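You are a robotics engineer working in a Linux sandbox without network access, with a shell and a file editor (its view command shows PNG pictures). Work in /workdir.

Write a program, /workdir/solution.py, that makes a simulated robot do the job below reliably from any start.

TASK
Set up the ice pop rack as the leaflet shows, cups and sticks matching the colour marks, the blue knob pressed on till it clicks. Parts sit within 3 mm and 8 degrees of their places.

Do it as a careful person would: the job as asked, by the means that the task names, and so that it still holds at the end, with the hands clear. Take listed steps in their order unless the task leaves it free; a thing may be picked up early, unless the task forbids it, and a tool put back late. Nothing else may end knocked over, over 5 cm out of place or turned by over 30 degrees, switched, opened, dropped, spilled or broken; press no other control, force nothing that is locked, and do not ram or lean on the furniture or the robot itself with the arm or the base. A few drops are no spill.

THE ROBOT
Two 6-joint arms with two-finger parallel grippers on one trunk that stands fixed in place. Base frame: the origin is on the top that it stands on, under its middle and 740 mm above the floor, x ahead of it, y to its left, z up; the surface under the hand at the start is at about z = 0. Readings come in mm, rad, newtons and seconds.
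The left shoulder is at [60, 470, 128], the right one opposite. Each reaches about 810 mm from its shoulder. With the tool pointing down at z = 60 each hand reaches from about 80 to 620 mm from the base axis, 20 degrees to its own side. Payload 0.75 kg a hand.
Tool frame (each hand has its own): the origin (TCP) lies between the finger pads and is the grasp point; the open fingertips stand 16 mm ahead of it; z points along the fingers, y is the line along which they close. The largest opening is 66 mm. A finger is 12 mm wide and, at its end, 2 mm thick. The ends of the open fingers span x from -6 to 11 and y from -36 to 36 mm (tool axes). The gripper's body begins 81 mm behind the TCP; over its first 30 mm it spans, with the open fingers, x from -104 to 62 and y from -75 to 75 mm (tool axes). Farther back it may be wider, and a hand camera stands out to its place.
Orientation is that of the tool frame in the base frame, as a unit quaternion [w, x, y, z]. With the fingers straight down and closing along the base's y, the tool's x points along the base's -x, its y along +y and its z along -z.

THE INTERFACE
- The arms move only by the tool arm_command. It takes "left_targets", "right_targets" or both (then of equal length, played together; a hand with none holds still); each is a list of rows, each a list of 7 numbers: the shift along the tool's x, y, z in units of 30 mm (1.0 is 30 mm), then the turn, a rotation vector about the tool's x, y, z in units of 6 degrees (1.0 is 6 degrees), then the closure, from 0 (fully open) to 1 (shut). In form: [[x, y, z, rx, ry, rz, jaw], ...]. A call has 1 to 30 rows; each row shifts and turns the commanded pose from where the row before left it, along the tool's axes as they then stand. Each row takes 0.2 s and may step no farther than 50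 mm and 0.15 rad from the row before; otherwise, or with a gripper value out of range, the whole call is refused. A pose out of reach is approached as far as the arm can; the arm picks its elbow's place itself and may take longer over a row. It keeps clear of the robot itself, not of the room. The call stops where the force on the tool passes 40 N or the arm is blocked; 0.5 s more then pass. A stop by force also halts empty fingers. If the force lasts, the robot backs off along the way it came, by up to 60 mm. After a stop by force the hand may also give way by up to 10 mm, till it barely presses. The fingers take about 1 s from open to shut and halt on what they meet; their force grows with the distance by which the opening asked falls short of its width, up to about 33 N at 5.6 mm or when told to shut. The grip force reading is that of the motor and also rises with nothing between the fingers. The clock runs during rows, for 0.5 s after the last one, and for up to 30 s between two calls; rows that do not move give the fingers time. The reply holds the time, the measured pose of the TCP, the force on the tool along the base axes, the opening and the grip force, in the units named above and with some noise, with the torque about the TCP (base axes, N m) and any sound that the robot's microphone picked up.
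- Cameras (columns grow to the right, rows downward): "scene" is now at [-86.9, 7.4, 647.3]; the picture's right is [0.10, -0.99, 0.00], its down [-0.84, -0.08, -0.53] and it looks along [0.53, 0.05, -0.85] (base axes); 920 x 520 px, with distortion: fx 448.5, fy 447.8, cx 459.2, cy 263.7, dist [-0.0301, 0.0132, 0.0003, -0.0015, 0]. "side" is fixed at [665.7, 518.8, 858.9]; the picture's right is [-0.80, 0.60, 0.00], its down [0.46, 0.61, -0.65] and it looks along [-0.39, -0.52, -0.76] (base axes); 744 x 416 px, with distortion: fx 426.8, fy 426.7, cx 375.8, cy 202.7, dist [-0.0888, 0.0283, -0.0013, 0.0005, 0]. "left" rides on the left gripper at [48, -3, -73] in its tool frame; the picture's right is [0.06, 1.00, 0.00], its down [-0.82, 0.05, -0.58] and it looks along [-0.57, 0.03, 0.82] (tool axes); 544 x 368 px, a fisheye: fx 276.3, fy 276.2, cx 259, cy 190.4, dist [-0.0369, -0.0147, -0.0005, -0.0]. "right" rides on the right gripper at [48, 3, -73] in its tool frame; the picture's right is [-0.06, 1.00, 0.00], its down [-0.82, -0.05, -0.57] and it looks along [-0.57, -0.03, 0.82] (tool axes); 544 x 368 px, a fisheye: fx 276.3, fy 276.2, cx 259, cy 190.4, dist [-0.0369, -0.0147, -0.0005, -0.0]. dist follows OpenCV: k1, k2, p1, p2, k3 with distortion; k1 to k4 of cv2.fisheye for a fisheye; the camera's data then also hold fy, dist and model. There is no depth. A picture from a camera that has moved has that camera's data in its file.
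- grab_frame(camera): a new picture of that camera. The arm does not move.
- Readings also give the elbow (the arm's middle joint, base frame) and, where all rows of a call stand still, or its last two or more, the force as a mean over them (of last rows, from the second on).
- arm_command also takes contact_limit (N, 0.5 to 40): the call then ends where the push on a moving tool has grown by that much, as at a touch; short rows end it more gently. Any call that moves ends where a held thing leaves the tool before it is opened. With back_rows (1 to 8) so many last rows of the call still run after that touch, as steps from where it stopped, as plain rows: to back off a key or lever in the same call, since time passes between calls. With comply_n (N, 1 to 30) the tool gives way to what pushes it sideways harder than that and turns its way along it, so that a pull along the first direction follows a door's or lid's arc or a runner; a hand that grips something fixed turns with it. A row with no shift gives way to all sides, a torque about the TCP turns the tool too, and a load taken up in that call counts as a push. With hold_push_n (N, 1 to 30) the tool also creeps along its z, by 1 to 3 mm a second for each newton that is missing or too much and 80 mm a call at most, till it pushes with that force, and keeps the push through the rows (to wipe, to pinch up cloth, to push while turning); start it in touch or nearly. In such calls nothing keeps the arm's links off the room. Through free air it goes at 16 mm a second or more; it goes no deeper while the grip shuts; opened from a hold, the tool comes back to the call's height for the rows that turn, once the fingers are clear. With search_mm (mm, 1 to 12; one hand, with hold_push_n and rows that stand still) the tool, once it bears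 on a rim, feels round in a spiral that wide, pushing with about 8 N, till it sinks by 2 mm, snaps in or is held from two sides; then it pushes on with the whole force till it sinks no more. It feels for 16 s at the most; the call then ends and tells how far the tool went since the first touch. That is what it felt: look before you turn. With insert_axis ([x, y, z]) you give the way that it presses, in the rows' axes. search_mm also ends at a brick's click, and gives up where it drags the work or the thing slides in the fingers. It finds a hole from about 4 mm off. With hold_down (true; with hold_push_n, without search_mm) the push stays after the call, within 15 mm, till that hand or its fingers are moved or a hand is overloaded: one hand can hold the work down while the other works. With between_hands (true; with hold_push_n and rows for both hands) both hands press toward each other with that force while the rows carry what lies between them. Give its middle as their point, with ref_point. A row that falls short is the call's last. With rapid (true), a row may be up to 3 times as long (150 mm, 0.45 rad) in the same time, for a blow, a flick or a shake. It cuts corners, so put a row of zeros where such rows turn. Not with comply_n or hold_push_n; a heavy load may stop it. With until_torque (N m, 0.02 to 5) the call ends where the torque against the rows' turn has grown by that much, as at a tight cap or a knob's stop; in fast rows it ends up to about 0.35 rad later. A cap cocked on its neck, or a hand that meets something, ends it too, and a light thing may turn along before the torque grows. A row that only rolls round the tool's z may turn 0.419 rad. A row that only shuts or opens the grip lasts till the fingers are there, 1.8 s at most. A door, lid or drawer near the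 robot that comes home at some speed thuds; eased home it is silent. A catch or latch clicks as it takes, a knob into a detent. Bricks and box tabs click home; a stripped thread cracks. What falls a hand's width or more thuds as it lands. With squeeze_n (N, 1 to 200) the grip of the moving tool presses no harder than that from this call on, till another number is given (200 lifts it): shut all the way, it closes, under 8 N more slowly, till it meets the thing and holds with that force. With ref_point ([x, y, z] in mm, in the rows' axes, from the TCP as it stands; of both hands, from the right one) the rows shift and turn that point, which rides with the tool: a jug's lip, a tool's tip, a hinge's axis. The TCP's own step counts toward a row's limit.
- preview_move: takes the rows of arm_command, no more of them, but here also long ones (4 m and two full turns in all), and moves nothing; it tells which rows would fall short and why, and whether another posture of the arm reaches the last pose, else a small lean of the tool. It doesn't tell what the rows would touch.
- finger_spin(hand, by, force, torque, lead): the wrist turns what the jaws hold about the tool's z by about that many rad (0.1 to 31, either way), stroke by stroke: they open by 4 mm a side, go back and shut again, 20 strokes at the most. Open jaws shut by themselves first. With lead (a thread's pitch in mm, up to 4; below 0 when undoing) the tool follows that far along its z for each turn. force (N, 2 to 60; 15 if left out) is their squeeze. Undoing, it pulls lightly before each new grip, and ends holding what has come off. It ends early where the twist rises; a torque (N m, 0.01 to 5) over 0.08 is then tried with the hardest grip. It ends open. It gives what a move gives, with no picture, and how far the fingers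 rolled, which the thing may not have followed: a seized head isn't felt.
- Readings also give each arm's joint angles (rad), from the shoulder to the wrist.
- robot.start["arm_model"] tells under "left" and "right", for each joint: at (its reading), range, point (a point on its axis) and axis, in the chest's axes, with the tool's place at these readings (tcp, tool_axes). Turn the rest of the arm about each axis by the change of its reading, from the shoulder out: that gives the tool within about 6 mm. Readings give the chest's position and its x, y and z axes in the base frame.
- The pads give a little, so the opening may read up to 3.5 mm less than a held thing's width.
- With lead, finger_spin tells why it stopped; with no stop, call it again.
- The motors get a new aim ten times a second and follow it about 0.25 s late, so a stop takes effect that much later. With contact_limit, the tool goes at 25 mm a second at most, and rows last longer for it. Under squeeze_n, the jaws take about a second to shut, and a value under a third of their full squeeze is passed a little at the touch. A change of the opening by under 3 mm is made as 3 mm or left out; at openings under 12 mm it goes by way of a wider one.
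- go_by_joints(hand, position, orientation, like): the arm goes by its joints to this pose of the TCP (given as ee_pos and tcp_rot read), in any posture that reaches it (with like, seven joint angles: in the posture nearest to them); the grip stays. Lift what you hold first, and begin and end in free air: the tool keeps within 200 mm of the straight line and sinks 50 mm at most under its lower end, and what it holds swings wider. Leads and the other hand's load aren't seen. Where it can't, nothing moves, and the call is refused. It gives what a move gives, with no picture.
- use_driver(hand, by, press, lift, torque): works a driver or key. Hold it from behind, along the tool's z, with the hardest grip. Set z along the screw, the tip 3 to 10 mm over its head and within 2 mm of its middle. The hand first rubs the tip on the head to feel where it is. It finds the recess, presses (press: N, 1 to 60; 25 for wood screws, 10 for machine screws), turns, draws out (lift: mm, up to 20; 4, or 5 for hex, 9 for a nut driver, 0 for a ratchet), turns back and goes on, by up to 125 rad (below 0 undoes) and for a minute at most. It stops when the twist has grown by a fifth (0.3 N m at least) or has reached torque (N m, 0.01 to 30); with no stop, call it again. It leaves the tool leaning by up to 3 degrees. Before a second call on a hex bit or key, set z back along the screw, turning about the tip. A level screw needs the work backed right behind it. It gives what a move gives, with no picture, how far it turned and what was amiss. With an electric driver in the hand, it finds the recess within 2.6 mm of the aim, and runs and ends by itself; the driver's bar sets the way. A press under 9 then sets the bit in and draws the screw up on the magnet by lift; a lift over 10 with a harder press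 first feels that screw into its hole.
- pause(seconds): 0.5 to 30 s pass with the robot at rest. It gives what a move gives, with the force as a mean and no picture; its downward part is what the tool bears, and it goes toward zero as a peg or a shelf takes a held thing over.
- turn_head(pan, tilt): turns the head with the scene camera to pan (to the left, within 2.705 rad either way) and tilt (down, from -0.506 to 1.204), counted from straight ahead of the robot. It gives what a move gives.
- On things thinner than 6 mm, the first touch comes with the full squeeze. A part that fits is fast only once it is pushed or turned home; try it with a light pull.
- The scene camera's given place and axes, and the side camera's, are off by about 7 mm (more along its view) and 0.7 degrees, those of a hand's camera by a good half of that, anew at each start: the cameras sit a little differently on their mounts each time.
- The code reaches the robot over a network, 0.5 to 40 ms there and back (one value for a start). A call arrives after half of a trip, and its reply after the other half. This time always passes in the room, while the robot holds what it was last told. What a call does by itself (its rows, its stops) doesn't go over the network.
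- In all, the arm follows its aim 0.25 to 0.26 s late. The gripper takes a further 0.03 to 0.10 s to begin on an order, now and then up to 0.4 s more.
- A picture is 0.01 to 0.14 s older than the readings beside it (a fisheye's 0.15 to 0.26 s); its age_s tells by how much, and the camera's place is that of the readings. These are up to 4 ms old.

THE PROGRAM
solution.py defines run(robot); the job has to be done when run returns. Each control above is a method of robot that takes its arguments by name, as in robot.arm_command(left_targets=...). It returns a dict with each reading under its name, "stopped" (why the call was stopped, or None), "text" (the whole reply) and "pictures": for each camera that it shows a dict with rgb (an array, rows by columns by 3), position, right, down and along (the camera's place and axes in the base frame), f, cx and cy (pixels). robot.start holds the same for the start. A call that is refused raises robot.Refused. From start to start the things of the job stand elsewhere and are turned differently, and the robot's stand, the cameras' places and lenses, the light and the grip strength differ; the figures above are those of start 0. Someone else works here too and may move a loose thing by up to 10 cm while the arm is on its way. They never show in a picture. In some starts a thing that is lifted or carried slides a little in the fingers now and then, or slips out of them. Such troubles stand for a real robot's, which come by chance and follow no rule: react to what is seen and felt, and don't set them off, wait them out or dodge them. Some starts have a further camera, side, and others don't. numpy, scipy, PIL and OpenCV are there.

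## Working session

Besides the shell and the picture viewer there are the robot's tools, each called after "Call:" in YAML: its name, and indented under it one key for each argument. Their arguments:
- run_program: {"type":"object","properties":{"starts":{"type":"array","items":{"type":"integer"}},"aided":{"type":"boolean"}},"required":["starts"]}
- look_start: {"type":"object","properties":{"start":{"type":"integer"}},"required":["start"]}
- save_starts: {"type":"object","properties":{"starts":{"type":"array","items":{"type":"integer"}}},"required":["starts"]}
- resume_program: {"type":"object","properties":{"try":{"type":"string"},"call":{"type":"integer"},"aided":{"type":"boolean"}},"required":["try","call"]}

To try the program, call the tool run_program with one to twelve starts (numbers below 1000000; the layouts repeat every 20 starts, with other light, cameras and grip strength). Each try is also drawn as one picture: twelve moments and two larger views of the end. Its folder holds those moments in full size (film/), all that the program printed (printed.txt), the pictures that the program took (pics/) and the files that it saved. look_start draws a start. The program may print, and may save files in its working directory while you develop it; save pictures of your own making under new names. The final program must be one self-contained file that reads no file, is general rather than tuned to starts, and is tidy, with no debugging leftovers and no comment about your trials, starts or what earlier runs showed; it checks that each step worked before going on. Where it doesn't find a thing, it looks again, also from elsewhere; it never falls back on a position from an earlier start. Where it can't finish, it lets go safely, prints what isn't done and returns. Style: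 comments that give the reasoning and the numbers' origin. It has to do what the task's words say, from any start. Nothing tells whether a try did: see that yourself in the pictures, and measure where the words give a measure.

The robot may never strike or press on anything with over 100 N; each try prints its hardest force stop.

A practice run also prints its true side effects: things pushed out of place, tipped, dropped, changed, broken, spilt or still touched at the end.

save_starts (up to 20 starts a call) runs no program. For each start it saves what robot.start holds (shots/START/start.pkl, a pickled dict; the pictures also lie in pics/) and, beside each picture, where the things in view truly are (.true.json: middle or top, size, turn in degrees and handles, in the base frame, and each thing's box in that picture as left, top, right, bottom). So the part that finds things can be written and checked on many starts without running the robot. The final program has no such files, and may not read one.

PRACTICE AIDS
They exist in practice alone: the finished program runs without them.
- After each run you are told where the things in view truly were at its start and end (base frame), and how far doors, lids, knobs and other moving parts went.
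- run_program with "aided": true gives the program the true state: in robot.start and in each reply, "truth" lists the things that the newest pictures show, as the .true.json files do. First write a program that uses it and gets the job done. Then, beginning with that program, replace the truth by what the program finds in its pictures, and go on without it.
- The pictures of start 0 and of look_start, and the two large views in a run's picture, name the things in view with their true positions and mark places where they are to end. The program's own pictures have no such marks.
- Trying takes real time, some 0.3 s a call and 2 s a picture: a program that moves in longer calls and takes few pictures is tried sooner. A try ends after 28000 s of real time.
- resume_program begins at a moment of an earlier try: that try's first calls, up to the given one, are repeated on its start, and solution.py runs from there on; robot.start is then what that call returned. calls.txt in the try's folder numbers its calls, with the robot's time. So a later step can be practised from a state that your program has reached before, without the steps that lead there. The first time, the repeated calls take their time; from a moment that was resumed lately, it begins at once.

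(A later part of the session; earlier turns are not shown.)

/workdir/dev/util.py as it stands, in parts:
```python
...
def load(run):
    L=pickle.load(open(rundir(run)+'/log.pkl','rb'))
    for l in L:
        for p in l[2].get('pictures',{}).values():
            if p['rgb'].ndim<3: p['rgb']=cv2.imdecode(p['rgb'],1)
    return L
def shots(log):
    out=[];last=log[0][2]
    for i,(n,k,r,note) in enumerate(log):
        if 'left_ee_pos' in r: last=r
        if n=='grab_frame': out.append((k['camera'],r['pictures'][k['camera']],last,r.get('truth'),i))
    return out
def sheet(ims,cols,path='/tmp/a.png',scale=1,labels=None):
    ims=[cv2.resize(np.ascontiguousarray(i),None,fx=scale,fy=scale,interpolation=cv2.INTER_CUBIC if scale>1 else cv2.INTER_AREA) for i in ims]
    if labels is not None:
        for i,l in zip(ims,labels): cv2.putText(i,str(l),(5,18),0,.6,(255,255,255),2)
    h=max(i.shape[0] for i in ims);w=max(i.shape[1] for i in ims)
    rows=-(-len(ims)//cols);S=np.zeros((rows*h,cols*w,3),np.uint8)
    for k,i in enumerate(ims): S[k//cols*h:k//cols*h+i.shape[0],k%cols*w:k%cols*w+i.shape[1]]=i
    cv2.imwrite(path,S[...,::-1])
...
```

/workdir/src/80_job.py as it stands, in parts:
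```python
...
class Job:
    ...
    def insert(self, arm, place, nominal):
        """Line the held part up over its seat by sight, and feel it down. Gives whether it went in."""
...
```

```bash
cd /workdir; sed -n 290,520p src/80_job.py
```

```text
            arm.glide(over)
        steps = [(0, 0), (0, 1), (0, -1), (1, 0), (-1, 0), (0, 0), (0, 2), (0, -2)]
        end = 6 if kind is KNOB else 0   # the knob stops short: it has to be pressed
        for _ in range(len(steps)):
            aside = np.multiply(steps[0], entry.play)
            if room_for(arm, tool_for(0), arm.width + 6, place.others) < -1 or not arm.glide(hover(), 10):
                return False
            for _ in range(3):
                arm.trim(hover(), apply(arm.grip, foot), entry.tolerance, 6)
                look_again()
                if astray() < 1.5:
                    break
            if arm.dip(height() - max(entry.height - 8, end + 2)):
                note("dipped", apply(inv(seat) @ arm.tool @ arm.grip, foot) - foot, arm.reply[arm.hand + "_contact_force"])  #D
                for goal, stride in ((end + 8, 12), (end, 4)):
                    if height() > goal + 1 and not arm.feel(tool_for(goal), stride):
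                        break
                    note("down", apply(inv(seat) @ arm.tool @ arm.grip, foot) - foot, arm.reply[arm.hand + "_contact_force"])  #D
            if height() > end + 4:
                note("held back", apply(inv(seat) @ arm.tool @ arm.grip, foot) - foot, arm.reply[arm.hand + "_contact_force"])  #D
                look_again()   # it may be home all the same, if it has slid down in the fingers
            if height() < end + 4:
                return True
            if height() > entry.height - 8:
                steps.pop(0)
            arm.glide(shifted(arm.tool, (entry.height + 10 - height()) * UP), 10)
        return False

    def set_down(self, arm, T):
        """Put the held part on the table, after a look at the spot. Gives whether it got there."""
        world, view = self.world, self.look(arm)
        self.see_grip(arm, view)
        world.update(view, 260)
        if (clearance([(arm.load.kind.hull, T)], world.bodies([world.battens]), 5) < 5
                or room_for(arm, T @ inv(arm.grip), arm.width + 6, world.bodies()) < 0
                or not arm.glide(shifted(T, 8 * UP) @ inv(arm.grip))):
            return False
        arm.trim(shifted(T, 8 * UP) @ inv(arm.grip), PAD, (5, 5, 3, 0.025, 0.025, 0.1))
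        arm.feel(shifted(T, -4 * UP) @ inv(arm.grip), 3, 4)
        note("set down", (arm.tool @ arm.grip)[2, 3] - T[2, 3])  #D
        return True

    def let_go(self, arm):
        thing, arm.load = arm.load, None
        thing.T, thing.held = arm.tool @ arm.grip, False
        self.trail = thing.middle
        arm.set_jaws(arm.width + 15)
        arm.glide(backed_off(arm.tool, STANDOFF - 10), 8)

    def put(self, arm, place, T):
        """Take the held part to a place and let go of it there. Gives False, still holding it, where that fails."""
        thing, over = arm.load, shifted(T, (place.rise + 8) * UP)
        if not self.travel(arm, joints_for(arm.hand, over @ inv(arm.grip))):
            return False
        arm.clicked = False
        if not (self.insert(arm, place, T) if place.holder else self.set_down(arm, T)):
            return False
        locks = place.holder and thing.kind is KNOB
        if locks:
            arm.press(35)   # short of the robot's stop at 40 N, after which it would back off and pull at the knob
        self.let_go(arm)
        if locks and not arm.clicked:
            # The knob may have slid in the grip; the shut fingertips can't slide past its top.
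            start = arm.tool
            tips = pose(T[:3, 3] + 8 * UP - start[:3, :3] @ PAD, start[:3, :3])
            arm.set_jaws(0)
            arm.glide(shifted(tips, 10 * UP))
            arm.trim(shifted(tips, 10 * UP), PAD, (1.5, 1.5, 3, 0.05, 0.05, 0.05))
            arm.feel(shifted(tips, -4 * UP), 4)
            arm.press(40)
            arm.glide(start)
        return True

    def put_aside(self, arm, origin):
        """Put the held part where its grip allows, so that it can be taken anew."""
        options = [(place.penalty + awkwardness(arm.hand, T @ inv(arm.grip), place.rise), place, T)
                   for place in stopovers(self.world, arm.load, True) + origin for T in place.kind.alike(place.T)]
        roomy = ((place, T) for cost, place, T in sorted(options, key=lambda o: o[0])
                 if cost < np.inf and room_for(arm, T @ inv(arm.grip), arm.width + 15, place.others) > 1)
        if not any(self.put(arm, place, T) for place, T in itertools.islice(roomy, 3)):
            raise Unfinished(f"there is no place to put {arm.load} down")

    def check(self, arm, thing, seat):
        """See whether a part sits in its seat. The seats centre the parts, so one that is off is far off."""
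        world, view = self.world, self.look(arm)
        nominal = self.seat_pose(seat)
        thing.T = nominal
        seen = self.see_holder(arm, view, world.guide if seat.kind is GUIDE else self.holder(seat), nominal)
        if seat.kind is GUIDE:
            T, there = seen, nominal
        else:
            there = shifted(nominal, arm.drift) if seen is None else seen
            T, share = world.refine(view, thing.kind, there, thing.colour, [thing])
            show("check", [self.last, sight(view, thing.kind.shape, T, world.covers(view, [thing]), thing.colour)])  #D
            note("share", share)  #D
            T = T if share > 0.4 else None
        if T is not None and (seat.kind is not KNOB or arm.clicked):
            # One picture tells a thing's distance far less well than its direction.
            off, sightline = T[:3, 3] - there[:3, 3], unit(there[:3, 3] - view.T[:3, 3])
            note("check", thing, off, norm(np.cross(off, sightline)), off @ sightline, gap(there, thing.kind.nearest(T, there))[1] / DEG)  #D
            if norm(np.cross(off, sightline)) < 3 and abs(off @ sightline) < 7 and gap(there, thing.kind.nearest(T, there))[1] < 8 * DEG:
                thing.home = seat
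                return True
        note("CHECK FAILED")  #D
        world.update(view, 260)
        return False

    # ---- the leaflet's steps

    def seat_pose(self, seat):
        if seat.kind in (KNOB, STICK):
            return self.world.guide.T @ pose((0, seat.y, seat.z - 20))
        return self.world.rack.T @ pose((0, seat.y, seat.z))

    def holder(self, seat):
        return self.world.guide if seat.kind in (KNOB, STICK) else self.world.rack

    def seats(self):
        """In the leaflet's order: cups on the left, then on the right, guide, knob, sticks on the left, then on the right."""
        marks = list(zip(self.world.marks, SLOTS))
        return ([Seat(CUP, colour, y, 12) for colour, y in marks] + [Seat(GUIDE, "pale", 0, 20), Seat(KNOB, "blue", 0, 46)]
                + [Seat(STICK, colour, y, 48) for colour, y in marks])

    def open_seats(self):
        return [seat for seat in self.seats() if all(t.home != seat for t in self.world.loose)]

    def work_on(self, seat):
        """Carry a part one stage toward a seat."""
        world = self.world
        things = [t for t in world.loose if (t.kind, t.colour) == seat[:2] and not t.home]
        if missing := [t for t in things if t.T is None]:
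            self.hunt(missing)
        # Of two like parts, one that is on its way goes first, else the one farther to the seat's side.
        known = sorted((t for t in things if t.T is not None), key=lambda t: (t is not self.handled, -t.middle[1] * seat.y))
        for thing in known:
            if route := best_route(world, self.arms, thing, Place(world, thing, self.seat_pose(seat), self.holder(seat))):
                break
        else:
            raise Unfinished(f"no grasp takes {things[0]} to its place" if known else f"{things[0]} is not to be found")
        note("=====", thing, thing.middle, seat.y, [(c.arm.hand, c.grasp.width, round(c.grasp.lean / DEG), round(float(c.cost), 1)) for c in route])  #D
        self.handled, self.trail = thing, thing.middle
        carry, arm = route[0], route[0].arm
        if not self.travel(arm, joints_for(arm.hand, backed_off(carry.tool, STANDOFF)), carry.grasp.opening):
            world.setbacks.append(carry.tool)
            self.survey()
            return
        if gap(thing.T, self.seat_pose(seat))[0] < 12 and self.check(arm, thing, seat):
            return
        origin = [Place(world, thing, carry.tool @ inv(carry.grasp.tool))] * (thing.kind is GUIDE)
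        with self.minding_slips(arm):
            if not self.take(thing, carry):
                world.setbacks.append(carry.tool)
            elif not self.put(arm, carry.place, carry.end):
                world.setbacks.append(carry.end @ carry.grasp.tool)
                self.put_aside(arm, origin)
            elif len(route) == 1:
                self.check(arm, thing, seat)

    @contextlib.contextmanager
    def minding_slips(self, arm):
        try:
            yield
        except Slipped:
            note("SLIPPED", arm.reply["text"].split("time_s")[0], arm.tool[:3, 3])  #D
            arm.load.held, arm.load = False, None
            self.trail = arm.tool[:3, 3]
            arm.glide(shifted(arm.tool, 30 * UP))
            self.survey()

    def get_ready(self):
        if dev_resume(self): return  #D
        for arm in self.arms:
            self.park(arm)
        scene = self.find_fixtures()
        self.world.update(scene)
        scene = self.calibrate(scene)
        for thing in self.world.loose:
            thing.T = None
        self.world.update(scene)
        show_world("survey", self.world, scene)  #D

    def review(self):
        """With the hands out of the way, see with the head that the knob and the sticks still show over the guide."""
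        view = self.survey()
        for thing in self.world.loose:
            if thing.kind in (KNOB, STICK):
                pixels = view.pixels(apply(thing.T, box(-4, 4, -3, 3, -6, 0)))
                note("review", thing, sample(view.paint(thing.colour), pixels[None]).mean())  #D
                if view.shows(pixels).all() and sample(view.paint(thing.colour), pixels[None]).mean() < 0.3:
                    thing.home = None

    def work(self):
        self.get_ready()
        tries = collections.Counter()
        while seats := self.open_seats():
            dev_dump(self)  #D
            if not tries[seats[0]]:
                self.world.setbacks = []
            tries[seats[0]] += 1
            if tries[seats[0]] > 16:
                raise Unfinished(f"16 tries did not get the {seats[0].kind.name} into its place")
            self.work_on(seats[0])
            if not self.open_seats():
                self.review()

    def withdraw(self):
        """Put down whatever is held, at the worst on what lies under it, and get the hands clear."""
        for arm in sorted(self.arms, key=lambda a: a.load is None):
            with contextlib.suppress(Unfinished, self.robot.Refused), self.minding_slips(arm):
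                if arm.load:
                    self.put_aside(arm, [])
            with contextlib.suppress(Unfinished, self.robot.Refused), self.minding_slips(arm):
                if arm.load:
                    arm.feel(shifted(arm.tool, -lowest(arm.bodies()) * UP), 6, 4)
                    self.let_go(arm)
                self.park(arm)


def run(robot):
    robot = dev_begin(robot)  #D
    job = Job(robot)
    try:
        job.work()
        print("The rack is set up.")
    except (Unfinished, robot.Refused) as trouble:
        job.withdraw()
        left = [str(t) for t in job.world.pops + [job.world.guide, job.world.knob] if not t.home]
        print(f"Not finished: {trouble}. Not in place: {', '.join(left)}.")
    finally:  #D
        dev_end(job)  #D
```

```bash
cd /workdir; cat dev/x_dip.py; grep -a "^R left" runs/015_start16/printed.txt runs/015_start16/notes.txt | head -80; cat dev/state.py; cat dev/hooks.py; cat dev/build.py; cat dev/ed.py
```

```text
def EXPERIMENT(job):
    w = job.world
    foot = np.array([4, 0, 85.])
    for arm, y in zip(job.arms, (70, -32)):
        side = SIDES[arm.hand]
        T = w.rack.T @ tool_pose((0, y, 150), side * 90 * DEG, 15 * DEG)
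        T = min((T, T @ pose(R=rot_z(np.pi))), key=lambda T: abs(joints_for(arm.hand, T)[5]))
        job.travel(arm, joints_for(arm.hand, shifted(T, 20 * UP)), 30)
        hover = tool_at(arm.hand, swung(arm.hand, joints_for(arm.hand, T), 10))
        tol = (1, .4, 3, .03, .03, .03)
        rng = np.random.default_rng(0)
        def centre():
            mid = arm.angles + arm.lag.lead(arm.q, np.zeros(6))
            return mid
        for k in range(40):
            v = k % 4
            arm.glide(shifted(hover, rng.normal(0, 4, 3) + (0, 0, 8)), 10)
            arm.glide(hover, 10)
            arm.trim(hover, foot, tol, 6)
            if v == 3:
                a = centre(); arm.send([a])
                if np.abs(miss(arm.tool, hover, foot) / tol).max() > 1.5:
                    arm.trim(hover, foot, tol, 6); arm.send([centre()])
            before = arm.q; e0 = miss(arm.tool, hover, foot)
            by = 10 - e0[2]
            if v == 0:
                arm.dip(by)
            else:
                held = centre() if v >= 2 else arm.aim
                way = np.array([0, 1, 0, 0, 0, 0])
                arm.send([arm.aim_for(swung(arm.hand, before, -s * by), way, held) for s in (.1, .4, .7, 1)])
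            print("R", arm.hand, v, *e0[:3].round(2), *miss(arm.tool, T, foot)[:3].round(2), *((arm.q - before) * 1000).round(1))
    raise Unfinished("experiment")
runs/015_start16/printed.txt:R left 0 0.81 1.07 0.12 2.93 0.1 1.77 -1.1 20.0 5.9 -0.7 2.2 -0.5
runs/015_start16/printed.txt:R left 1 -0.69 -0.33 -0.08 -1.69 -0.14 -1.41 1.9 21.6 -4.8 -1.4 1.7 1.8
runs/015_start16/printed.txt:R left 2 -0.35 -0.0 -0.76 -1.68 1.5 -0.62 0.3 23.4 -2.1 -1.4 -5.0 1.1
runs/015_start16/printed.txt:R left 3 -0.5 0.09 -0.82 -0.91 0.16 -0.81 -0.1 19.2 2.9 0.8 -3.9 0.7
runs/015_start16/printed.txt:R left 0 0.71 -0.31 1.66 1.81 -1.27 2.07 0.4 21.1 0.5 -0.6 4.7 -1.0
runs/015_start16/printed.txt:R left 1 -0.5 -0.05 1.15 -0.68 -0.88 -0.14 2.2 18.9 -1.0 -1.1 2.7 0.6
runs/015_start16/printed.txt:R left 2 0.37 0.33 0.3 0.64 0.41 0.29 1.3 21.9 -1.1 -3.2 1.7 1.6
runs/015_start16/printed.txt:R left 3 -1.8 0.9 0.01 -2.89 2.64 -1.53 -1.7 17.1 2.2 0.7 -9.6 -2.0
runs/015_start16/printed.txt:R left 0 0.67 -0.27 1.4 1.1 -0.02 2.97 -1.7 21.4 4.2 1.2 -3.7 -0.7
runs/015_start16/printed.txt:R left 1 0.27 0.26 1.06 -0.11 -0.24 -0.34 1.8 13.4 7.6 -1.0 -7.0 -4.4
runs/015_start16/printed.txt:R left 2 0.12 0.36 -0.55 0.32 0.35 -1.37 0.3 17.6 2.8 -1.0 -2.1 -0.7
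runs/015_start16/printed.txt:R left 3 0.41 -0.24 -0.04 -0.31 0.75 -0.51 0.1 20.6 -0.0 -1.1 -4.3 -0.7
runs/015_start16/printed.txt:R left 0 0.85 0.34 0.4 1.57 -0.49 0.93 -0.3 15.8 9.3 0.8 -5.0 0.8
runs/015_start16/printed.txt:R left 1 0.48 -0.14 -0.15 1.03 0.65 -0.37 -1.3 19.1 2.6 -1.3 -3.2 3.6
runs/015_start16/printed.txt:R left 2 -0.05 -0.13 0.49 -0.59 1.32 -1.75 -0.7 17.4 -0.6 -1.5 -4.7 1.3
runs/015_start16/printed.txt:R left 3 1.15 -0.52 -0.41 1.11 0.13 0.96 -0.5 25.9 -2.9 -0.8 1.2 0.0
runs/015_start16/printed.txt:R left 0 -1.0 -0.04 -1.05 -1.16 0.04 2.22 1.6 33.0 -8.3 -2.5 7.9 0.2
runs/015_start16/printed.txt:R left 1 -0.04 -0.02 0.59 -1.47 1.96 -4.16 -1.4 13.3 -1.9 0.5 -7.5 -1.2
runs/015_start16/printed.txt:R left 2 -0.26 -0.18 1.6 0.07 0.71 -3.01 -1.1 9.7 3.5 -1.4 -5.4 -2.3
runs/015_start16/printed.txt:R left 3 -0.3 0.01 -0.48 -0.09 -0.0 -1.78 -0.8 17.6 0.9 1.0 -0.5 -0.6
runs/015_start16/printed.txt:R left 0 -0.63 -0.33 -0.52 1.13 -0.9 -0.27 -0.0 24.5 -5.4 -2.5 11.1 -0.8
runs/015_start16/printed.txt:R left 1 0.26 -0.87 0.5 1.18 -2.21 0.77 -0.1 15.7 8.3 1.4 -2.3 -5.0
runs/015_start16/printed.txt:R left 2 0.68 -0.02 -0.01 0.2 0.83 -3.35 -1.1 13.5 1.5 0.7 -5.3 -2.2
runs/015_start16/printed.txt:R left 3 -0.04 0.22 -1.99 -0.84 1.39 -0.18 -0.3 24.6 0.9 -0.8 -5.5 -1.8
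runs/015_start16/printed.txt:R left 0 0.14 -0.27 0.7 1.23 -0.84 3.7 -0.1 21.7 8.3 -1.1 -3.4 4.2
runs/015_start16/printed.txt:R left 1 0.72 -0.13 -0.28 0.72 0.78 -1.81 -1.9 18.5 -0.8 0.8 -1.9 -0.2
runs/015_start16/printed.txt:R left 2 -0.6 -0.21 -0.25 -1.44 0.6 -2.02 -0.5 18.5 -1.3 0.8 -3.1 -0.2
runs/015_start16/printed.txt:R left 3 0.55 -0.36 2.77 -0.05 0.22 -1.95 -0.2 9.6 3.4 0.1 -6.8 1.5
runs/015_start16/printed.txt:R left 0 -0.67 0.37 0.09 -0.94 0.85 0.79 0.4 22.0 1.0 -1.4 -2.7 2.6
runs/015_start16/printed.txt:R left 1 -0.46 -0.32 -0.32 -1.3 -0.02 -2.45 -0.9 17.2 -0.9 2.8 -2.4 -0.8
runs/015_start16/printed.txt:R left 2 0.47 0.31 0.01 -0.69 1.01 -0.55 0.0 18.6 2.5 0.8 -7.2 -1.8
runs/015_start16/printed.txt:R left 3 -0.76 0.93 0.44 -1.39 1.75 -1.36 0.4 18.1 -0.5 -1.4 -3.3 0.8
runs/015_start16/printed.txt:R left 0 0.51 -0.14 0.73 0.35 -1.82 1.27 1.1 20.3 1.8 2.9 2.1 1.3
runs/015_start16/printed.txt:R left 1 0.22 0.23 0.7 1.97 -0.25 0.23 0.2 12.4 12.0 -3.5 -5.7 4.2
runs/015_start16/printed.txt:R left 2 -0.33 0.2 -2.26 -0.69 0.22 -0.84 -0.3 24.9 -1.8 1.4 1.0 -1.3
runs/015_start16/printed.txt:R left 3 -0.26 -0.07 0.53 -0.81 0.65 -1.71 0.3 15.6 2.0 -1.3 -5.3 -0.6
runs/015_start16/printed.txt:R left 0 0.04 -0.26 0.46 -3.48 1.97 -0.09 1.3 24.8 -5.9 0.2 -8.8 0.8
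runs/015_start16/printed.txt:R left 1 0.31 0.38 0.22 1.97 -0.15 0.06 -1.0 16.4 6.1 -0.9 -0.4 -0.5
runs/015_start16/printed.txt:R left 2 -0.05 -0.19 -0.74 -0.98 -0.3 -1.27 1.1 18.1 3.0 0.5 -4.8 1.8
runs/015_start16/printed.txt:R left 3 0.02 -0.85 -0.44 0.06 -0.37 -0.41 -0.2 23.1 -3.1 -0.9 1.9 -1.5
from lib import *
def state(run,call=None):
    S=pickle.load(open(rundir(run)+'/states.pkl','rb'));call=call or max(S)
    L=pickle.load(open(rundir(run)+'/log.pkl','rb'))
    class R: pass
    r=R();r.start=next(l[2] for l in L[:call+1][::-1] if 'left_ee_pos' in l[2])
    job=Job(r);import lib;lib.RESUME=S[call];dev_resume(job);del lib.RESUME
    return job
def dump(w):
    for t in [w.rack,w.leaflet,w.battens]+w.loose: print(' ',t,None if t.T is None else (t.middle,round(tilt(t.T)/DEG,1),round(heading(t.T[:,0])/DEG)),'home'*bool(t.home))
if __name__=='__main__':
    import sys
    dump(state(sys.argv[1],int(sys.argv[2]) if sys.argv[2:] else None).world)


# ---------------------------------------------------------------- development only
import pickle as _pickle, time as _time, traceback as _tb, os as _os
np.set_printoptions(suppress=True, linewidth=200, precision=2)
_D = {"n": 0, "t": 0, "log": [], "pic": 0, "t0": _time.time(), "truth": None, "dir": "."}


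def note(*a):
    if _D["dir"] == "." and "f" not in _D:
        _D["f"] = open("notes.txt", "w")
    print(f"[{_D['n']} {_D['t']:.0f}s]", *[f"{x:.2f}" if isinstance(x, float) else x for x in a], flush=True, file=_D.get("f"))


def show(name, sights):
    if not sights or _D["dir"] is None:
        return
    v = sights[0].view
    k = 2 if v.fisheye else 1.5
    im = cv2.resize(v.rgb, None, fx=k, fy=k, interpolation=cv2.INTER_CUBIC)
    for s in sights:
        e = Edges(s, 3)
        if len(e.points):
            for p, b in zip(e.start, e.choose(s.seen, 1.0)[1]):
                cv2.circle(im, tuple(int(round(x)) for x in ((p + .5) * k - .5) * 8), 7, (255, 0, 255) if b < .3 else (0, 0, 255), -1, cv2.LINE_AA, 3)
    cv2.imwrite(f"{_D['dir']}/v{_D['n']:04d}_{name}.jpg", (im[::-1, ::-1] if v.fisheye else im)[..., ::-1], [1, 80])


def show_world(name, w, v, thing=None):
    ts = [t for t in w.known() if t.kind is not BATTENS and (not v.fisheye or norm(t.middle - v.T[:3, 3]) < 400)]
    show(name, [sight(v, t.kind.shape, t.T, w.covers(v, [t])) for t in ts])
    lost = [str(t) for t in w.loose if t.T is None and not t.held]
    if thing is not None and thing.T is not None:
        tr = [t for t in _D["truth"] or [] if t["name"].endswith(thing.kind.name)]
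        tr = min(tr, key=lambda t: norm(thing.middle - t["centre"]), default=None)
        note(name, thing.middle, f"tilt {tilt(thing.T) / DEG:.0f}", *(["true off", thing.middle - tr["centre"], tr["tilt"]] if tr else []), *(["lost", lost] if lost else []))
    else:
        note(name, "lost", lost)


class _Spy:
    def __init__(s, robot):
        s._r, s.start, s.Refused = robot, robot.start, robot.Refused
        s._add("start", {}, robot.start)

    def _add(s, n, k, r):
        d = {a: b for a, b in r.items() if a != "pictures"}
        d["pictures"] = {c: dict(p, rgb=cv2.imencode(".png", p["rgb"])[1]) for c, p in r.get("pictures", {}).items()}
        _D["log"].append((n, k, d, None))
        _D["t"] = r.get("time_s", _D["t"])
        if "truth" in r and n == "grab_frame":
            _D["truth"] = r["truth"]["things"] if isinstance(r["truth"], dict) else r["truth"]
        extra = [l for l in r.get("text", "").split("\n") if "sound" in l or "hear" in l or "microphone" in l]
        if extra:
            note("SOUND", extra)

    def __getattr__(s, n):
        def f(**k):
            _D["n"] += 1
            try:
                r = getattr(s._r, n)(**k)
            except s.Refused as e:
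                note("REFUSED", n, e)
                _D["log"].append((n, k, {"refused": str(e)}, None))
                raise
            s._add(n, k, r)
            return r
        return f


def dev_begin(robot):
    return _Spy(robot)


def dev_end(job):
    note("real", _time.time() - _D["t0"], "cpu", _time.process_time(), "pictures", sum(l[0] == "grab_frame" for l in _D["log"]))
    if _D["dir"] == ".":
        _pickle.dump(_D["log"], open("log.pkl", "wb"))


def dev_state(job):
    w = job.world
    seats = job.seats()
    return dict(arms=[(a.offsets, a.mount, a.lag.weights, a.lag.spread, a.aim, a.adrift, a.jaw) for a in job.arms],
                things=[(t.T, seats.index(t.home) if t.home else None) for t in [w.rack, w.leaflet, w.battens] + w.loose],
                marks=w.marks, table=w.table, head=job.head_error)


def dev_dump(job):
    _D.setdefault("states", {})[_D["n"]] = _pickle.dumps(dev_state(job))
    if _D["dir"] == ".":
        _pickle.dump(_D["states"], open("states.pkl", "wb"))


def dev_resume(job):
    if "RESUME" not in globals():
        return False
    s, w = _pickle.loads(RESUME), job.world
    w.marks, w.table, job.head_error = s["marks"], s["table"], s["head"]
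    for a, v in zip(job.arms, s["arms"]):
        a.offsets, a.mount, a.lag.weights, a.lag.spread, a.aim, a.adrift, a.jaw = v
    for t, (T, h) in zip([w.rack, w.leaflet, w.battens] + w.loose, s["things"]):
        t.T, t.home = T, None if h is None else job.seats()[h]
    if "EXPERIMENT" in globals():
        EXPERIMENT(job)
    return True
# python dev/build.py [final] [RUN:CALL] [extra.py]
import glob,sys,pickle
s=''.join(open(f).read() for f in sorted(glob.glob('/workdir/src/*.py')))
if 'final' in sys.argv: s=''.join(l for l in s.splitlines(True) if not l.rstrip().endswith('#D'))
else:
    s+=open('/workdir/dev/hooks.py').read()
    for a in sys.argv[1:]:
        if ':' in a:
            from util import rundir;r,c=a.split(':');c=int(c);S=pickle.load(open(rundir(r)+'/states.pkl','rb'))
            if c not in S: sys.exit(f'states: {list(S)}')
            s+=f'\nRESUME={S[c]!r}\n'
        elif a.endswith('.py'): s+='\n'+open(a).read()
compile(s,'solution','exec');open('/workdir/solution.py','w').write(s);print(len(s.splitlines()),'lines')
def sub(p,*pairs):
    p='/workdir/src/'+p+'.py';s=open(p).read()
    for a,b in pairs:
        assert s.count(a)==1,(p,a,s.count(a))
        s=s.replace(a,b)
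    open(p,'w').write(s)
def span(p,a,b,new):
    p='/workdir/src/'+p+'.py';s=open(p).read()
    assert s.count(a)==1,(a,s.count(a))
    i=s.index(a);j=s.index(b,i) if b else len(s)
    open(p,'w').write(s[:i]+new+s[j:])
```

```bash
cd /workdir; cat > /tmp/an.py <<'E'
import numpy as np
np.set_printoptions(precision=2,suppress=True)
R=np.array([[float(x) for x in l.split()[2:]] for l in open('runs/015_start16/printed.txt') if l.startswith('R left')])
for v in range(4):
    r=R[R[:,0]==v]
    d=r[:,4:7]-r[:,1:4]
    print(v,'e0 rms',np.sqrt((r[:,1:3]**2).mean(0)),'final rms',np.sqrt((r[:,4:6]**2).mean(0)),'d mean',d.mean(0),'d sd',d.std(0),'dq mean',r[:,7:].mean(0),'sd',r[:,7:].std(0))
E
python /tmp/an.py; cat dev/leads.py; cat dev/lib.py | head -40
```

```text
0 e0 rms [0.67 0.43] final rms [1.81 1.06] d mean [ 0.31 -0.25  1.14] d sd [1.49 1.03 1.16] dq mean [ 0.16 22.46  1.14 -0.37  0.44  0.69] sd [0.99 4.24 5.76 1.6  5.92 1.58]
1 e0 rms [0.44 0.36] final rms [1.34 1.03] d mean [ 0.1   0.05 -1.3 ] d sd [1.04 0.93 1.35] dq mean [-0.05 16.65  2.72 -0.37 -2.6  -0.19] sd [1.44 2.83 5.19 1.68 3.25 2.84]
2 e0 rms [0.39 0.22] final rms [0.88 0.84] d mean [-0.48  0.62 -1.23] d sd [0.57 0.57 1.69] dq mean [-0.07 18.36  0.64 -0.43 -3.49 -0.27] sd [0.79 4.25 2.11 1.4  2.74 1.53]
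3 e0 rms [0.78 0.54] final rms [1.18 1.15] d mean [-0.46  0.72 -0.89] d sd [0.39 0.49 1.79] dq mean [-0.3  19.14  0.58 -0.37 -3.61 -0.42] sd [0.58 4.52 2.13 0.88 3.41 1.11]
# python dev/leads.py RUN from to [RESUME run:call] : joint motion and lead for each call
import sys;from replay import *
import lib
from lib import _D
run=sys.argv[1];a,b=map(int,sys.argv[2:4])
src=open(rundir(run)+'/solution.py').read()
G={'__name__':'sol'};exec(src,G);G['_D']['dir']=None;_D=G['_D']
os_=G['Arm'].send
def send(s,aims,**o):
    a0=s.angles;m0=s.aim;r=os_(s,aims,**o)
    if a<=_D['n']<=b: print(_D['n'],s.hand[0],'daim',(1000*(s.aim-m0)).round(0),'dq',(1000*(s.angles-a0)).round(1),'lead',(1000*(s.aim-s.angles)).round(1),'F',s.reply[s.hand+'_contact_force'],'q2 %.2f'%s.angles[2],sys._getframe(1).f_code.co_name,sys._getframe(2).f_code.co_name)
    return r
G['Arm'].send=send
on=G['note'];G['note']=lambda *x:on(*x) if a<=_D['n']<=b and x[0]!='feel' else None
job=G['Job'](G['dev_begin'](Replay(run,b)))
try: job.work()
except End: pass
for arm in job.arms: print(arm.lag.weights*1000)
import os; os.environ["OPENBLAS_NUM_THREADS"]="1"
import glob as _g
for _f in sorted(_g.glob('/workdir/src/*.py')): exec(compile(open(_f).read(),_f,'exec'))
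exec(open('/workdir/dev/hooks.py').read());_D['dir']=None
from util import *
np.set_printoptions(suppress=True,linewidth=200,precision=2)
def overlay(sights,scale=2,flip=True,crop=None):
    v=sights[0][0];im=cv2.resize(v.rgb,None,fx=scale,fy=scale,interpolation=cv2.INTER_CUBIC)
    for s in sights:
        e=Edges(s,3)
        if not len(e.points): continue
        g,b=e.choose(s.seen,1.0)
        for p,bb in zip(e.start,b):
            cv2.circle(im,tuple(int(round(x)) for x in ((p+.5)*scale-.5)*8),7,(255,0,255) if bb<.3 else (0,0,255),-1,cv2.LINE_AA,3)
    if crop is not None: im=im[max(0,int(crop[1]*scale)):int(crop[3]*scale),max(0,int(crop[0]*scale)):int(crop[2]*scale)]
    return im[::-1,::-1] if flip and v.fisheye else im
def painted(v):
    col=dict(table=(0,90,90),pale=(220,220,220),wood=(150,90,20),red=(255,0,0),yellow=(255,255,0),green=(0,255,0),blue=(0,80,255))
    return sum(v.paint(c)[...,None]*np.array(k) for c,k in col.items()).clip(0,255).astype(np.uint8)
from basic import q2R
def read_pose(r,h): return pose(r[h+'_ee_pos'],Rotation.from_quat(np.roll(r[h+'_tcp_rot'],-1)).as_matrix())
def start(i): return pickle.load(open(f'/workdir/shots/{i}/start.pkl','rb'))
def truth(i):
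    T={}
    for f in glob.glob(f'/workdir/shots/{i}/pics/*.true.json'):
        for t in json.load(open(f))['things']: T[(t['name'],tuple(t['centre']))]=t
    return list(T.values())
```

```bash
cd /workdir; ls runs/014_start9 | head -30; ls runs/014_start9/film; cat dev/util.py | head -50; cat dev/sh.py; egrep "=====|held back|CHECK FAILED" runs/014_start9/notes.txt | head -40
```

```text
calls.txt
film
film.png
log.pkl
notes.txt
pics
printed.txt
solution.py
states.pkl
v0011_cal.jpg
v0018_cal.jpg
v0018_survey.jpg
v0021_hover.jpg
v0023_near.jpg
v0032_aim.jpg
v0034_aim.jpg
v0049_check.jpg
v0051_hover.jpg
v0053_near.jpg
v0062_aim.jpg
v0065_aim.jpg
v0084_check.jpg
v0086_hover.jpg
v0088_near.jpg
v0096_aim.jpg
v0098_aim.jpg
v0114_check.jpg
v0116_hover.jpg
v0118_near.jpg
v0126_aim.jpg
00_0s.png
01_33s.png
02_89s.png
03_112s.png
04_143s.png
05_182s.png
06_256s.png
07_322s.png
08_398s.png
09_490s.png
10_676s.png
11_713s.png
import pickle,cv2,numpy as np,glob,json
def rundir(run):
    r,*s=str(run).split('/')
    return sorted(glob.glob(f'/workdir/runs/{int(r):03d}_start{s[0] if s else "*"}'))[0]
def load(run):
    L=pickle.load(open(rundir(run)+'/log.pkl','rb'))
    for l in L:
        for p in l[2].get('pictures',{}).values():
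            if p['rgb'].ndim<3: p['rgb']=cv2.imdecode(p['rgb'],1)
    return L
def shots(log):
    out=[];last=log[0][2]
    for i,(n,k,r,note) in enumerate(log):
        if 'left_ee_pos' in r: last=r
        if n=='grab_frame': out.append((k['camera'],r['pictures'][k['camera']],last,r.get('truth'),i))
    return out
def sheet(ims,cols,path='/tmp/a.png',scale=1,labels=None):
    ims=[cv2.resize(np.ascontiguousarray(i),None,fx=scale,fy=scale,interpolation=cv2.INTER_CUBIC if scale>1 else cv2.INTER_AREA) for i in ims]
    if labels is not None:
        for i,l in zip(ims,labels): cv2.putText(i,str(l),(5,18),0,.6,(255,255,255),2)
    h=max(i.shape[0] for i in ims);w=max(i.shape[1] for i in ims)
    rows=-(-len(ims)//cols);S=np.zeros((rows*h,cols*w,3),np.uint8)
    for k,i in enumerate(ims): S[k//cols*h:k//cols*h+i.shape[0],k%cols*w:k%cols*w+i.shape[1]]=i
    cv2.imwrite(path,S[...,::-1])
def plots(panels,cols,path='/tmp/a.png',size=(700,170)):
    """panels: list of (title,[(x,y),...])"""
    ims=[];C=[(0,0,200),(220,0,0),(0,150,0),(200,120,0)]
    for title,ss in panels:
        im=np.full((size[1],size[0],3),255,np.uint8);X=np.concatenate([s[0] for s in ss]);Y=np.concatenate([s[1] for s in ss])
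        x0,x1=X.min(),X.max();y0,y1=np.percentile(Y,[.5,99.5])
        for (x,y),c in zip(ss,C*3):
            for a,b in zip(x,y): cv2.circle(im,(int(10+(a-x0)/(x1-x0+1e-9)*(size[0]-20)),int(size[1]-8-(b-y0)/(y1-y0+1e-9)*(size[1]-16))),1,c,-1)
        cv2.putText(im,f'{title} x {x0:.0f}..{x1:.0f} y {y0:.1f}..{y1:.1f}',(5,12),0,.45,(0,0,0),1);im[-1]=im[:,-1]=0;ims.append(im)
    sheet(ims,cols,path)
# python dev/sh.py RUN/START from to [cols scale]  -> /tmp/a.png with the overlays of those calls
import sys;from util import *
a,b=map(int,sys.argv[2:4]);cols=int(sys.argv[4]) if len(sys.argv)>4 else 3;sc=float(sys.argv[5]) if len(sys.argv)>5 else 1.5/cols
fs=[f for f in sorted(glob.glob(rundir(sys.argv[1])+'/v*.jpg')) if a<=int(f.split('/')[-1][1:5])<=b]
sheet([cv2.resize(cv2.imread(f)[...,::-1],(1088,736)) for f in fs],cols,scale=sc,labels=[f.split('/')[-1] for f in fs])
[18 55s] ===== the red cup [80.36 80.07 35.68] 108 [('left', 52, 10, 1.4)]
[49 114s] ===== the yellow cup [471.94 392.7   36.49] 70 [('left', 52, -10, 1.5)]
[84 158s] ===== the green cup [186.95 198.88  35.84] 32 [('left', 52, -20, 1.8)]
[114 196s] ===== the yellow cup [147.61 361.05  36.55] -32 [('left', 52, -30, 2.8)]
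[144 236s] ===== the green cup [149.51 -98.41  36.39] -70 [('right', 52, 0, 1.1)]
[173 278s] ===== the red cup [454.11 -65.31  36.34] -108 [('right', 52, -10, 2.4)]
[208 324s] ===== the guide [262.89 -10.77  18.64] 0 [('right', 56, 0, 1.4)]
[240 364s] ===== the knob [ 491.64 -467.8    13.33] 0 [('right', 26, 10, 0.1)]
[268 398s] ===== the red stick [ 430.7  -352.56   46.78] 108 [('right', 24, 30, 1.5)]
[301 438s] ===== the yellow stick [ 427.96 -299.19   46.05] 70 [('right', 24, 20, 0.6)]
[323 466s] held back [ 1.06 -3.14 56.03] [-14.5, -17.9, -3.3]
[349 490s] held back [ 1.02  2.61 56.53] [5.8, 6.3, 13.6]
[364 504s] held back [ 0.61 -3.59 56.03] [7.8, 8.4, 16.5]
[391 529s] ===== the green stick [ 231.78 -286.56   46.93] 32 [('right', 24, 10, 0.3)]
[429 573s] ===== the yellow stick [ 236.97 -339.49   47.09] -32 [('right', 24, 10, 0.3)]
[456 605s] held back [ 0.   -3.34 56.16] [-3.1, -4.9, 7.6]
[475 622s] ===== the green stick [ 429.62 -404.32   47.33] -70 [('right', 24, 10, 0.3)]
[505 657s] ===== the red stick [ 232.2  -389.67   47.26] -108 [('right', 24, 10, 0.3)]
[533 689s] held back [ 0.01  1.01 54.49] [-0.5, 0.9, 11.8]
```

```bash
cd /workdir/dev; cat > /tmp/b.py <<'E'
import sys;sys.path.insert(0,'/workdir/dev')
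from util import *
L=load('14/9');S=shots(L)
ims=[s[1]['rgb'][::-1,::-1] if s[0]!='scene' else s[1]['rgb'] for s in S if 208<=s[4]<=240]
last=[s for s in S if s[0]=='scene'][-1][1]['rgb']
ims=ims[:2]+[cv2.resize(last[150:440,250:680],(544,368))]+ims[2:3]
sheet(ims,2,scale=1.4)
E
python /tmp/b.py; cat /workdir/shots/9/pics/000_scene.true.json | python -c "
import json,sys
for t in json.load(sys.stdin)['things']: print(t)"
```

```text
{'name': 'red ice pop cup', 'centre': [83.0, 85.0, 37.0], 'size': [32.0, 52.0, 74.0], 'yaw': 33.0, 'tilt': 0, 'foot_top_z': [0.0, 74.0], 'box': [380, 357, 423, 398]}
{'name': 'red ice pop stick', 'centre': [239.0, -385.0, 48.0], 'size': [12.0, 24.0, 84.0], 'yaw': -89.0, 'tilt': 0, 'foot_top_z': [6.0, 90.0], 'box': [680, 265, 698, 284]}
{'name': 'yellow ice pop cup', 'centre': [155.0, 364.0, 37.0], 'size': [32.0, 52.0, 74.0], 'yaw': 123.0, 'tilt': 0, 'foot_top_z': [0.0, 74.0], 'box': [208, 315, 252, 359]}
{'name': 'yellow ice pop stick', 'centre': [433.0, -297.0, 48.0], 'size': [12.0, 24.0, 84.0], 'yaw': -91.0, 'tilt': 0, 'foot_top_z': [6.0, 90.0], 'box': [600, 179, 617, 213]}
{'name': 'green ice pop cup', 'centre': [152.0, -94.0, 37.0], 'size': [32.0, 52.0, 74.0], 'yaw': 174.0, 'tilt': 0, 'foot_top_z': [0.0, 74.0], 'box': [502, 317, 537, 350]}
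{'name': 'green ice pop stick', 'centre': [237.0, -281.0, 48.0], 'size': [12.0, 24.0, 84.0], 'yaw': -89.0, 'tilt': 0, 'foot_top_z': [6.0, 90.0], 'box': [620, 267, 635, 287]}
{'name': 'yellow ice pop cup', 'centre': [478.0, 397.0, 37.0], 'size': [32.0, 52.0, 74.0], 'yaw': 152.0, 'tilt': 0, 'foot_top_z': [0.0, 74.0], 'box': [238, 170, 277, 208]}
{'name': 'yellow ice pop stick', 'centre': [238.0, -333.0, 48.0], 'size': [12.0, 24.0, 84.0], 'yaw': -89.0, 'tilt': 0, 'foot_top_z': [6.0, 90.0], 'box': [651, 265, 667, 285]}
{'name': 'green ice pop cup', 'centre': [191.0, 204.0, 37.0], 'size': [32.0, 52.0, 74.0], 'yaw': -1.0, 'tilt': 0, 'foot_top_z': [0.0, 74.0], 'box': [311, 300, 353, 333]}
{'name': 'green ice pop stick', 'centre': [431.0, -401.0, 48.0], 'size': [12.0, 24.0, 84.0], 'yaw': -91.0, 'tilt': 0, 'foot_top_z': [6.0, 90.0], 'box': [650, 179, 672, 212]}
{'name': 'red ice pop cup', 'centre': [458.0, -62.0, 37.0], 'size': [32.0, 52.0, 74.0], 'yaw': 109.0, 'tilt': 0, 'foot_top_z': [0.0, 74.0], 'box': [475, 170, 500, 199]}
{'name': 'red ice pop stick', 'centre': [432.0, -349.0, 48.0], 'size': [12.0, 24.0, 84.0], 'yaw': -91.0, 'tilt': 0, 'foot_top_z': [6.0, 90.0], 'box': [624, 179, 644, 212]}
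{'name': 'stick guide', 'centre': [267.0, -6.0, 18.0], 'size': [292.0, 56.0, 8.0], 'yaw': -90.0, 'tilt': 0, 'foot_top_z': [14.0, 22.0], 'box': [378, 265, 545, 299]}
{'name': 'lock knob', 'centre': [494.0, -465.0, 13.0], 'size': [26.0, 26.0, 26.0], 'yaw': 60.0, 'tilt': 0, 'foot_top_z': [0.0, 26.0], 'box': [669, 177, 682, 189]}
{'name': 'stick rest', 'centre': [238.0, -333.0, 31.0], 'size': [168.0, 76.0, 62.0], 'yaw': -89.0, 'tilt': 0, 'foot_top_z': [0.0, 62.0], 'box': [591, 261, 710, 317]}
{'name': 'stick rest', 'centre': [432.0, -349.0, 31.0], 'size': [168.0, 76.0, 62.0], 'yaw': -91.0, 'tilt': 0, 'foot_top_z': [0.0, 62.0], 'box': [581, 180, 682, 228]}
```

View /tmp/a.png

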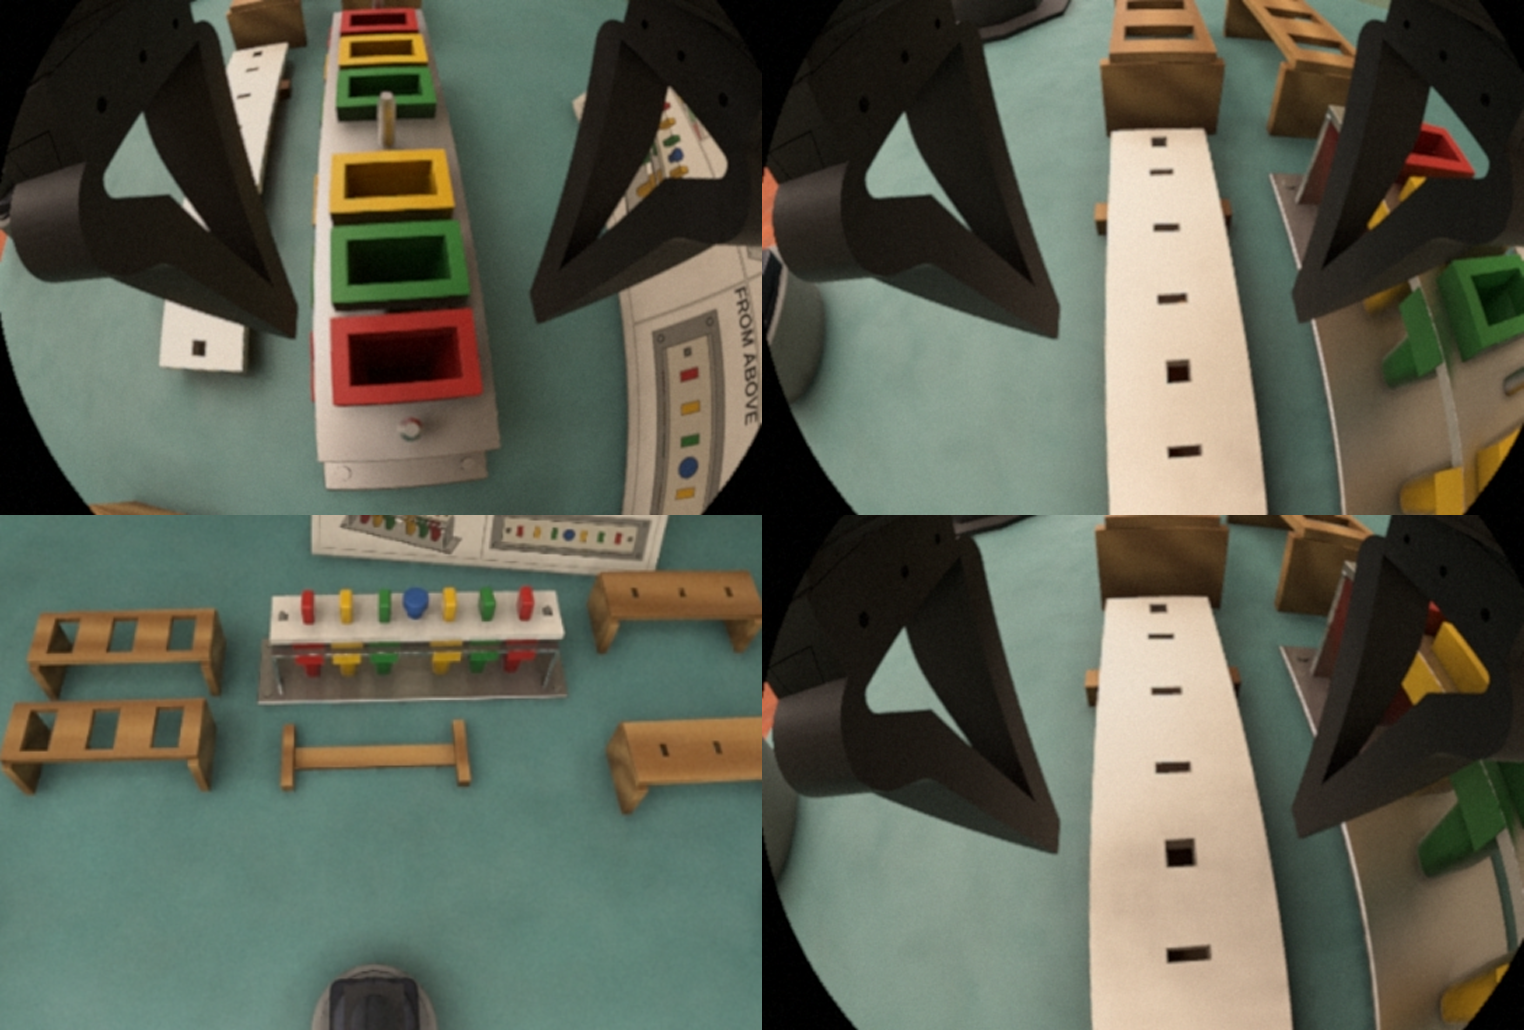

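```bash
cd /workdir; cat > /tmp/an.py <<'E'
import re,glob
for f in sorted(glob.glob('runs/014_*/notes.txt')):
    cur=''
    for l in open(f):
        if '=====' in l: cur=l.split('=====')[1].split('[')[0]+l.split("[('")[1][:16]
        if 'held back' in l: print(f[5:16],cur,l.strip())
E
python /tmp/an.py; grep -h "dipped" runs/014_*/notes.txt | awk '{print}' | wc -l
```

```text
014_start12  the yellow cup left', 52, -10,  [67 153s] held back [-4.35  0.4  62.76] [7.9, -9.1, 12.9]
014_start12  the yellow cup left', 52, -10,  [76 161s] held back [ 0.62  6.98 63.54] [-5.7, 11.7, 8.0]
014_start12  the yellow cup left', 52, -10,  [85 169s] held back [-0.16 -3.56 62.77] [-6.0, 7.3, 9.8]
014_start12  the yellow cup left', 52, -10,  [94 176s] held back [ 4.87  0.63 63.18] [-11.9, 16.7, 3.0]
014_start12  the yellow cup left', 52, -10,  [103 184s] held back [-6.22  1.8  62.54] [-7.1, 8.7, 3.6]
014_start14  the red stick right', 24, 10,  [525 698s] held back [-1.59 -2.08 55.13] [-8.3, -11.1, 8.2]
014_start16  the yellow stick right', 24, 20,  [378 549s] held back [-0.15 -0.77 56.16] [-12.8, -15.5, 2.6]
014_start16  the yellow stick right', 24, 20,  [390 560s] held back [ 1.27  0.72 55.65] [-9.6, -13.2, 5.6]
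014_start16  the yellow stick right', 24, 20,  [403 571s] held back [-0.58 -1.68 55.98] [-2.2, -2.6, 10.1]
014_start16  the yellow stick right', 24, 20,  [418 585s] held back [ 2.35 -3.69 55.78] [-5.7, -9.5, 5.2]
014_start16  the yellow stick right', 24, 20,  [429 595s] held back [-3.41  0.89 56.06] [-6.7, -7.5, 11.0]
014_start16  the yellow stick left', 24, 20, 0 [469 644s] held back [ 1.18 -3.12 56.34] [-0.9, 2.0, 10.6]
014_start16  the yellow stick left', 24, 20, 0 [479 653s] held back [ 0.68  2.33 56.7 ] [-4.5, 5.5, 12.3]
014_start16  the yellow stick left', 24, 20, 0 [488 660s] held back [-0.13 -3.94 56.4 ] [0.9, 1.5, 14.3]
014_start16  the yellow stick left', 24, 20, 0 [499 670s] held back [ 5.    0.11 56.39] [4.8, -3.5, 20.5]
014_start16  the yellow stick left', 24, 20, 0 [513 683s] held back [-2.89 -2.95 56.96] [-7.5, 8.4, 4.3]
014_start16  the red stick right', 24, 10,  [694 890s] held back [-0.95  1.26 55.26] [5.3, 7.4, 15.2]
014_start18  the red stick left', 24, 20, 0 [361 526s] held back [ 0.8  -1.05 56.15] [-10.4, 8.6, 5.4]
014_start18  the yellow stick left', 24, 20, 0 [448 632s] held back [ 0.35 -3.03 55.6 ] [-10.8, 12.1, 8.3]
014_start18  the yellow stick left', 24, 20, 0 [456 639s] held back [-1.46 -1.75 55.53] [3.8, -2.9, 13.9]
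014_start18  the yellow stick right', 24, 20,  [550 748s] held back [-0.19 -3.18 55.65] [2.8, 3.1, 12.0]
014_start19  the red stick left', 24, 20, 0 [413 613s] held back [-1.05  0.09 55.09] [-10.7, 10.1, 8.9]
014_start19  the red stick left', 24, 20, 0 [426 624s] held back [-0.2   2.21 55.16] [-9.5, 8.8, 8.5]
014_start19  the yellow stick right', 24, 10,  [540 760s] held back [-1.76 -1.14 56.14] [0.0, 0.7, 12.0]
014_start2/  the guide right', 56, 0, 0 [394 635s] held back [ 0.88 -0.44 23.1 ] [0.3, -1.0, 11.6]
014_start2/  the red stick right', 24, 30,  [468 717s] held back [-2.04 -2.67 56.01] [-4.2, -4.6, 5.4]
014_start2/  the red stick right', 24, 10,  [631 901s] held back [ 1.73  0.65 55.51] [-9.9, -9.6, 10.7]
014_start2/  the red stick right', 24, 10,  [643 911s] held back [-0.25  1.03 55.76] [-6.3, -6.3, 10.6]
014_start8/  the green stick right', 24, 10,  [463 644s] held back [-0.95 -2.24 57.32] [-8.8, -8.6, 8.0]
014_start8/  the green stick right', 24, 10,  [473 653s] held back [-1.06  2.3  56.42] [-8.7, -8.7, 11.0]
014_start9/  the yellow stick right', 24, 20,  [323 466s] held back [ 1.06 -3.14 56.03] [-14.5, -17.9, -3.3]
014_start9/  the yellow stick right', 24, 20,  [349 490s] held back [ 1.02  2.61 56.53] [5.8, 6.3, 13.6]
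014_start9/  the yellow stick right', 24, 20,  [364 504s] held back [ 0.61 -3.59 56.03] [7.8, 8.4, 16.5]
014_start9/  the yellow stick right', 24, 10,  [456 605s] held back [ 0.   -3.34 56.16] [-3.1, -4.9, 7.6]
014_start9/  the red stick right', 24, 10,  [533 689s] held back [ 0.01  1.01 54.49] [-0.5, 0.9, 11.8]
149
```

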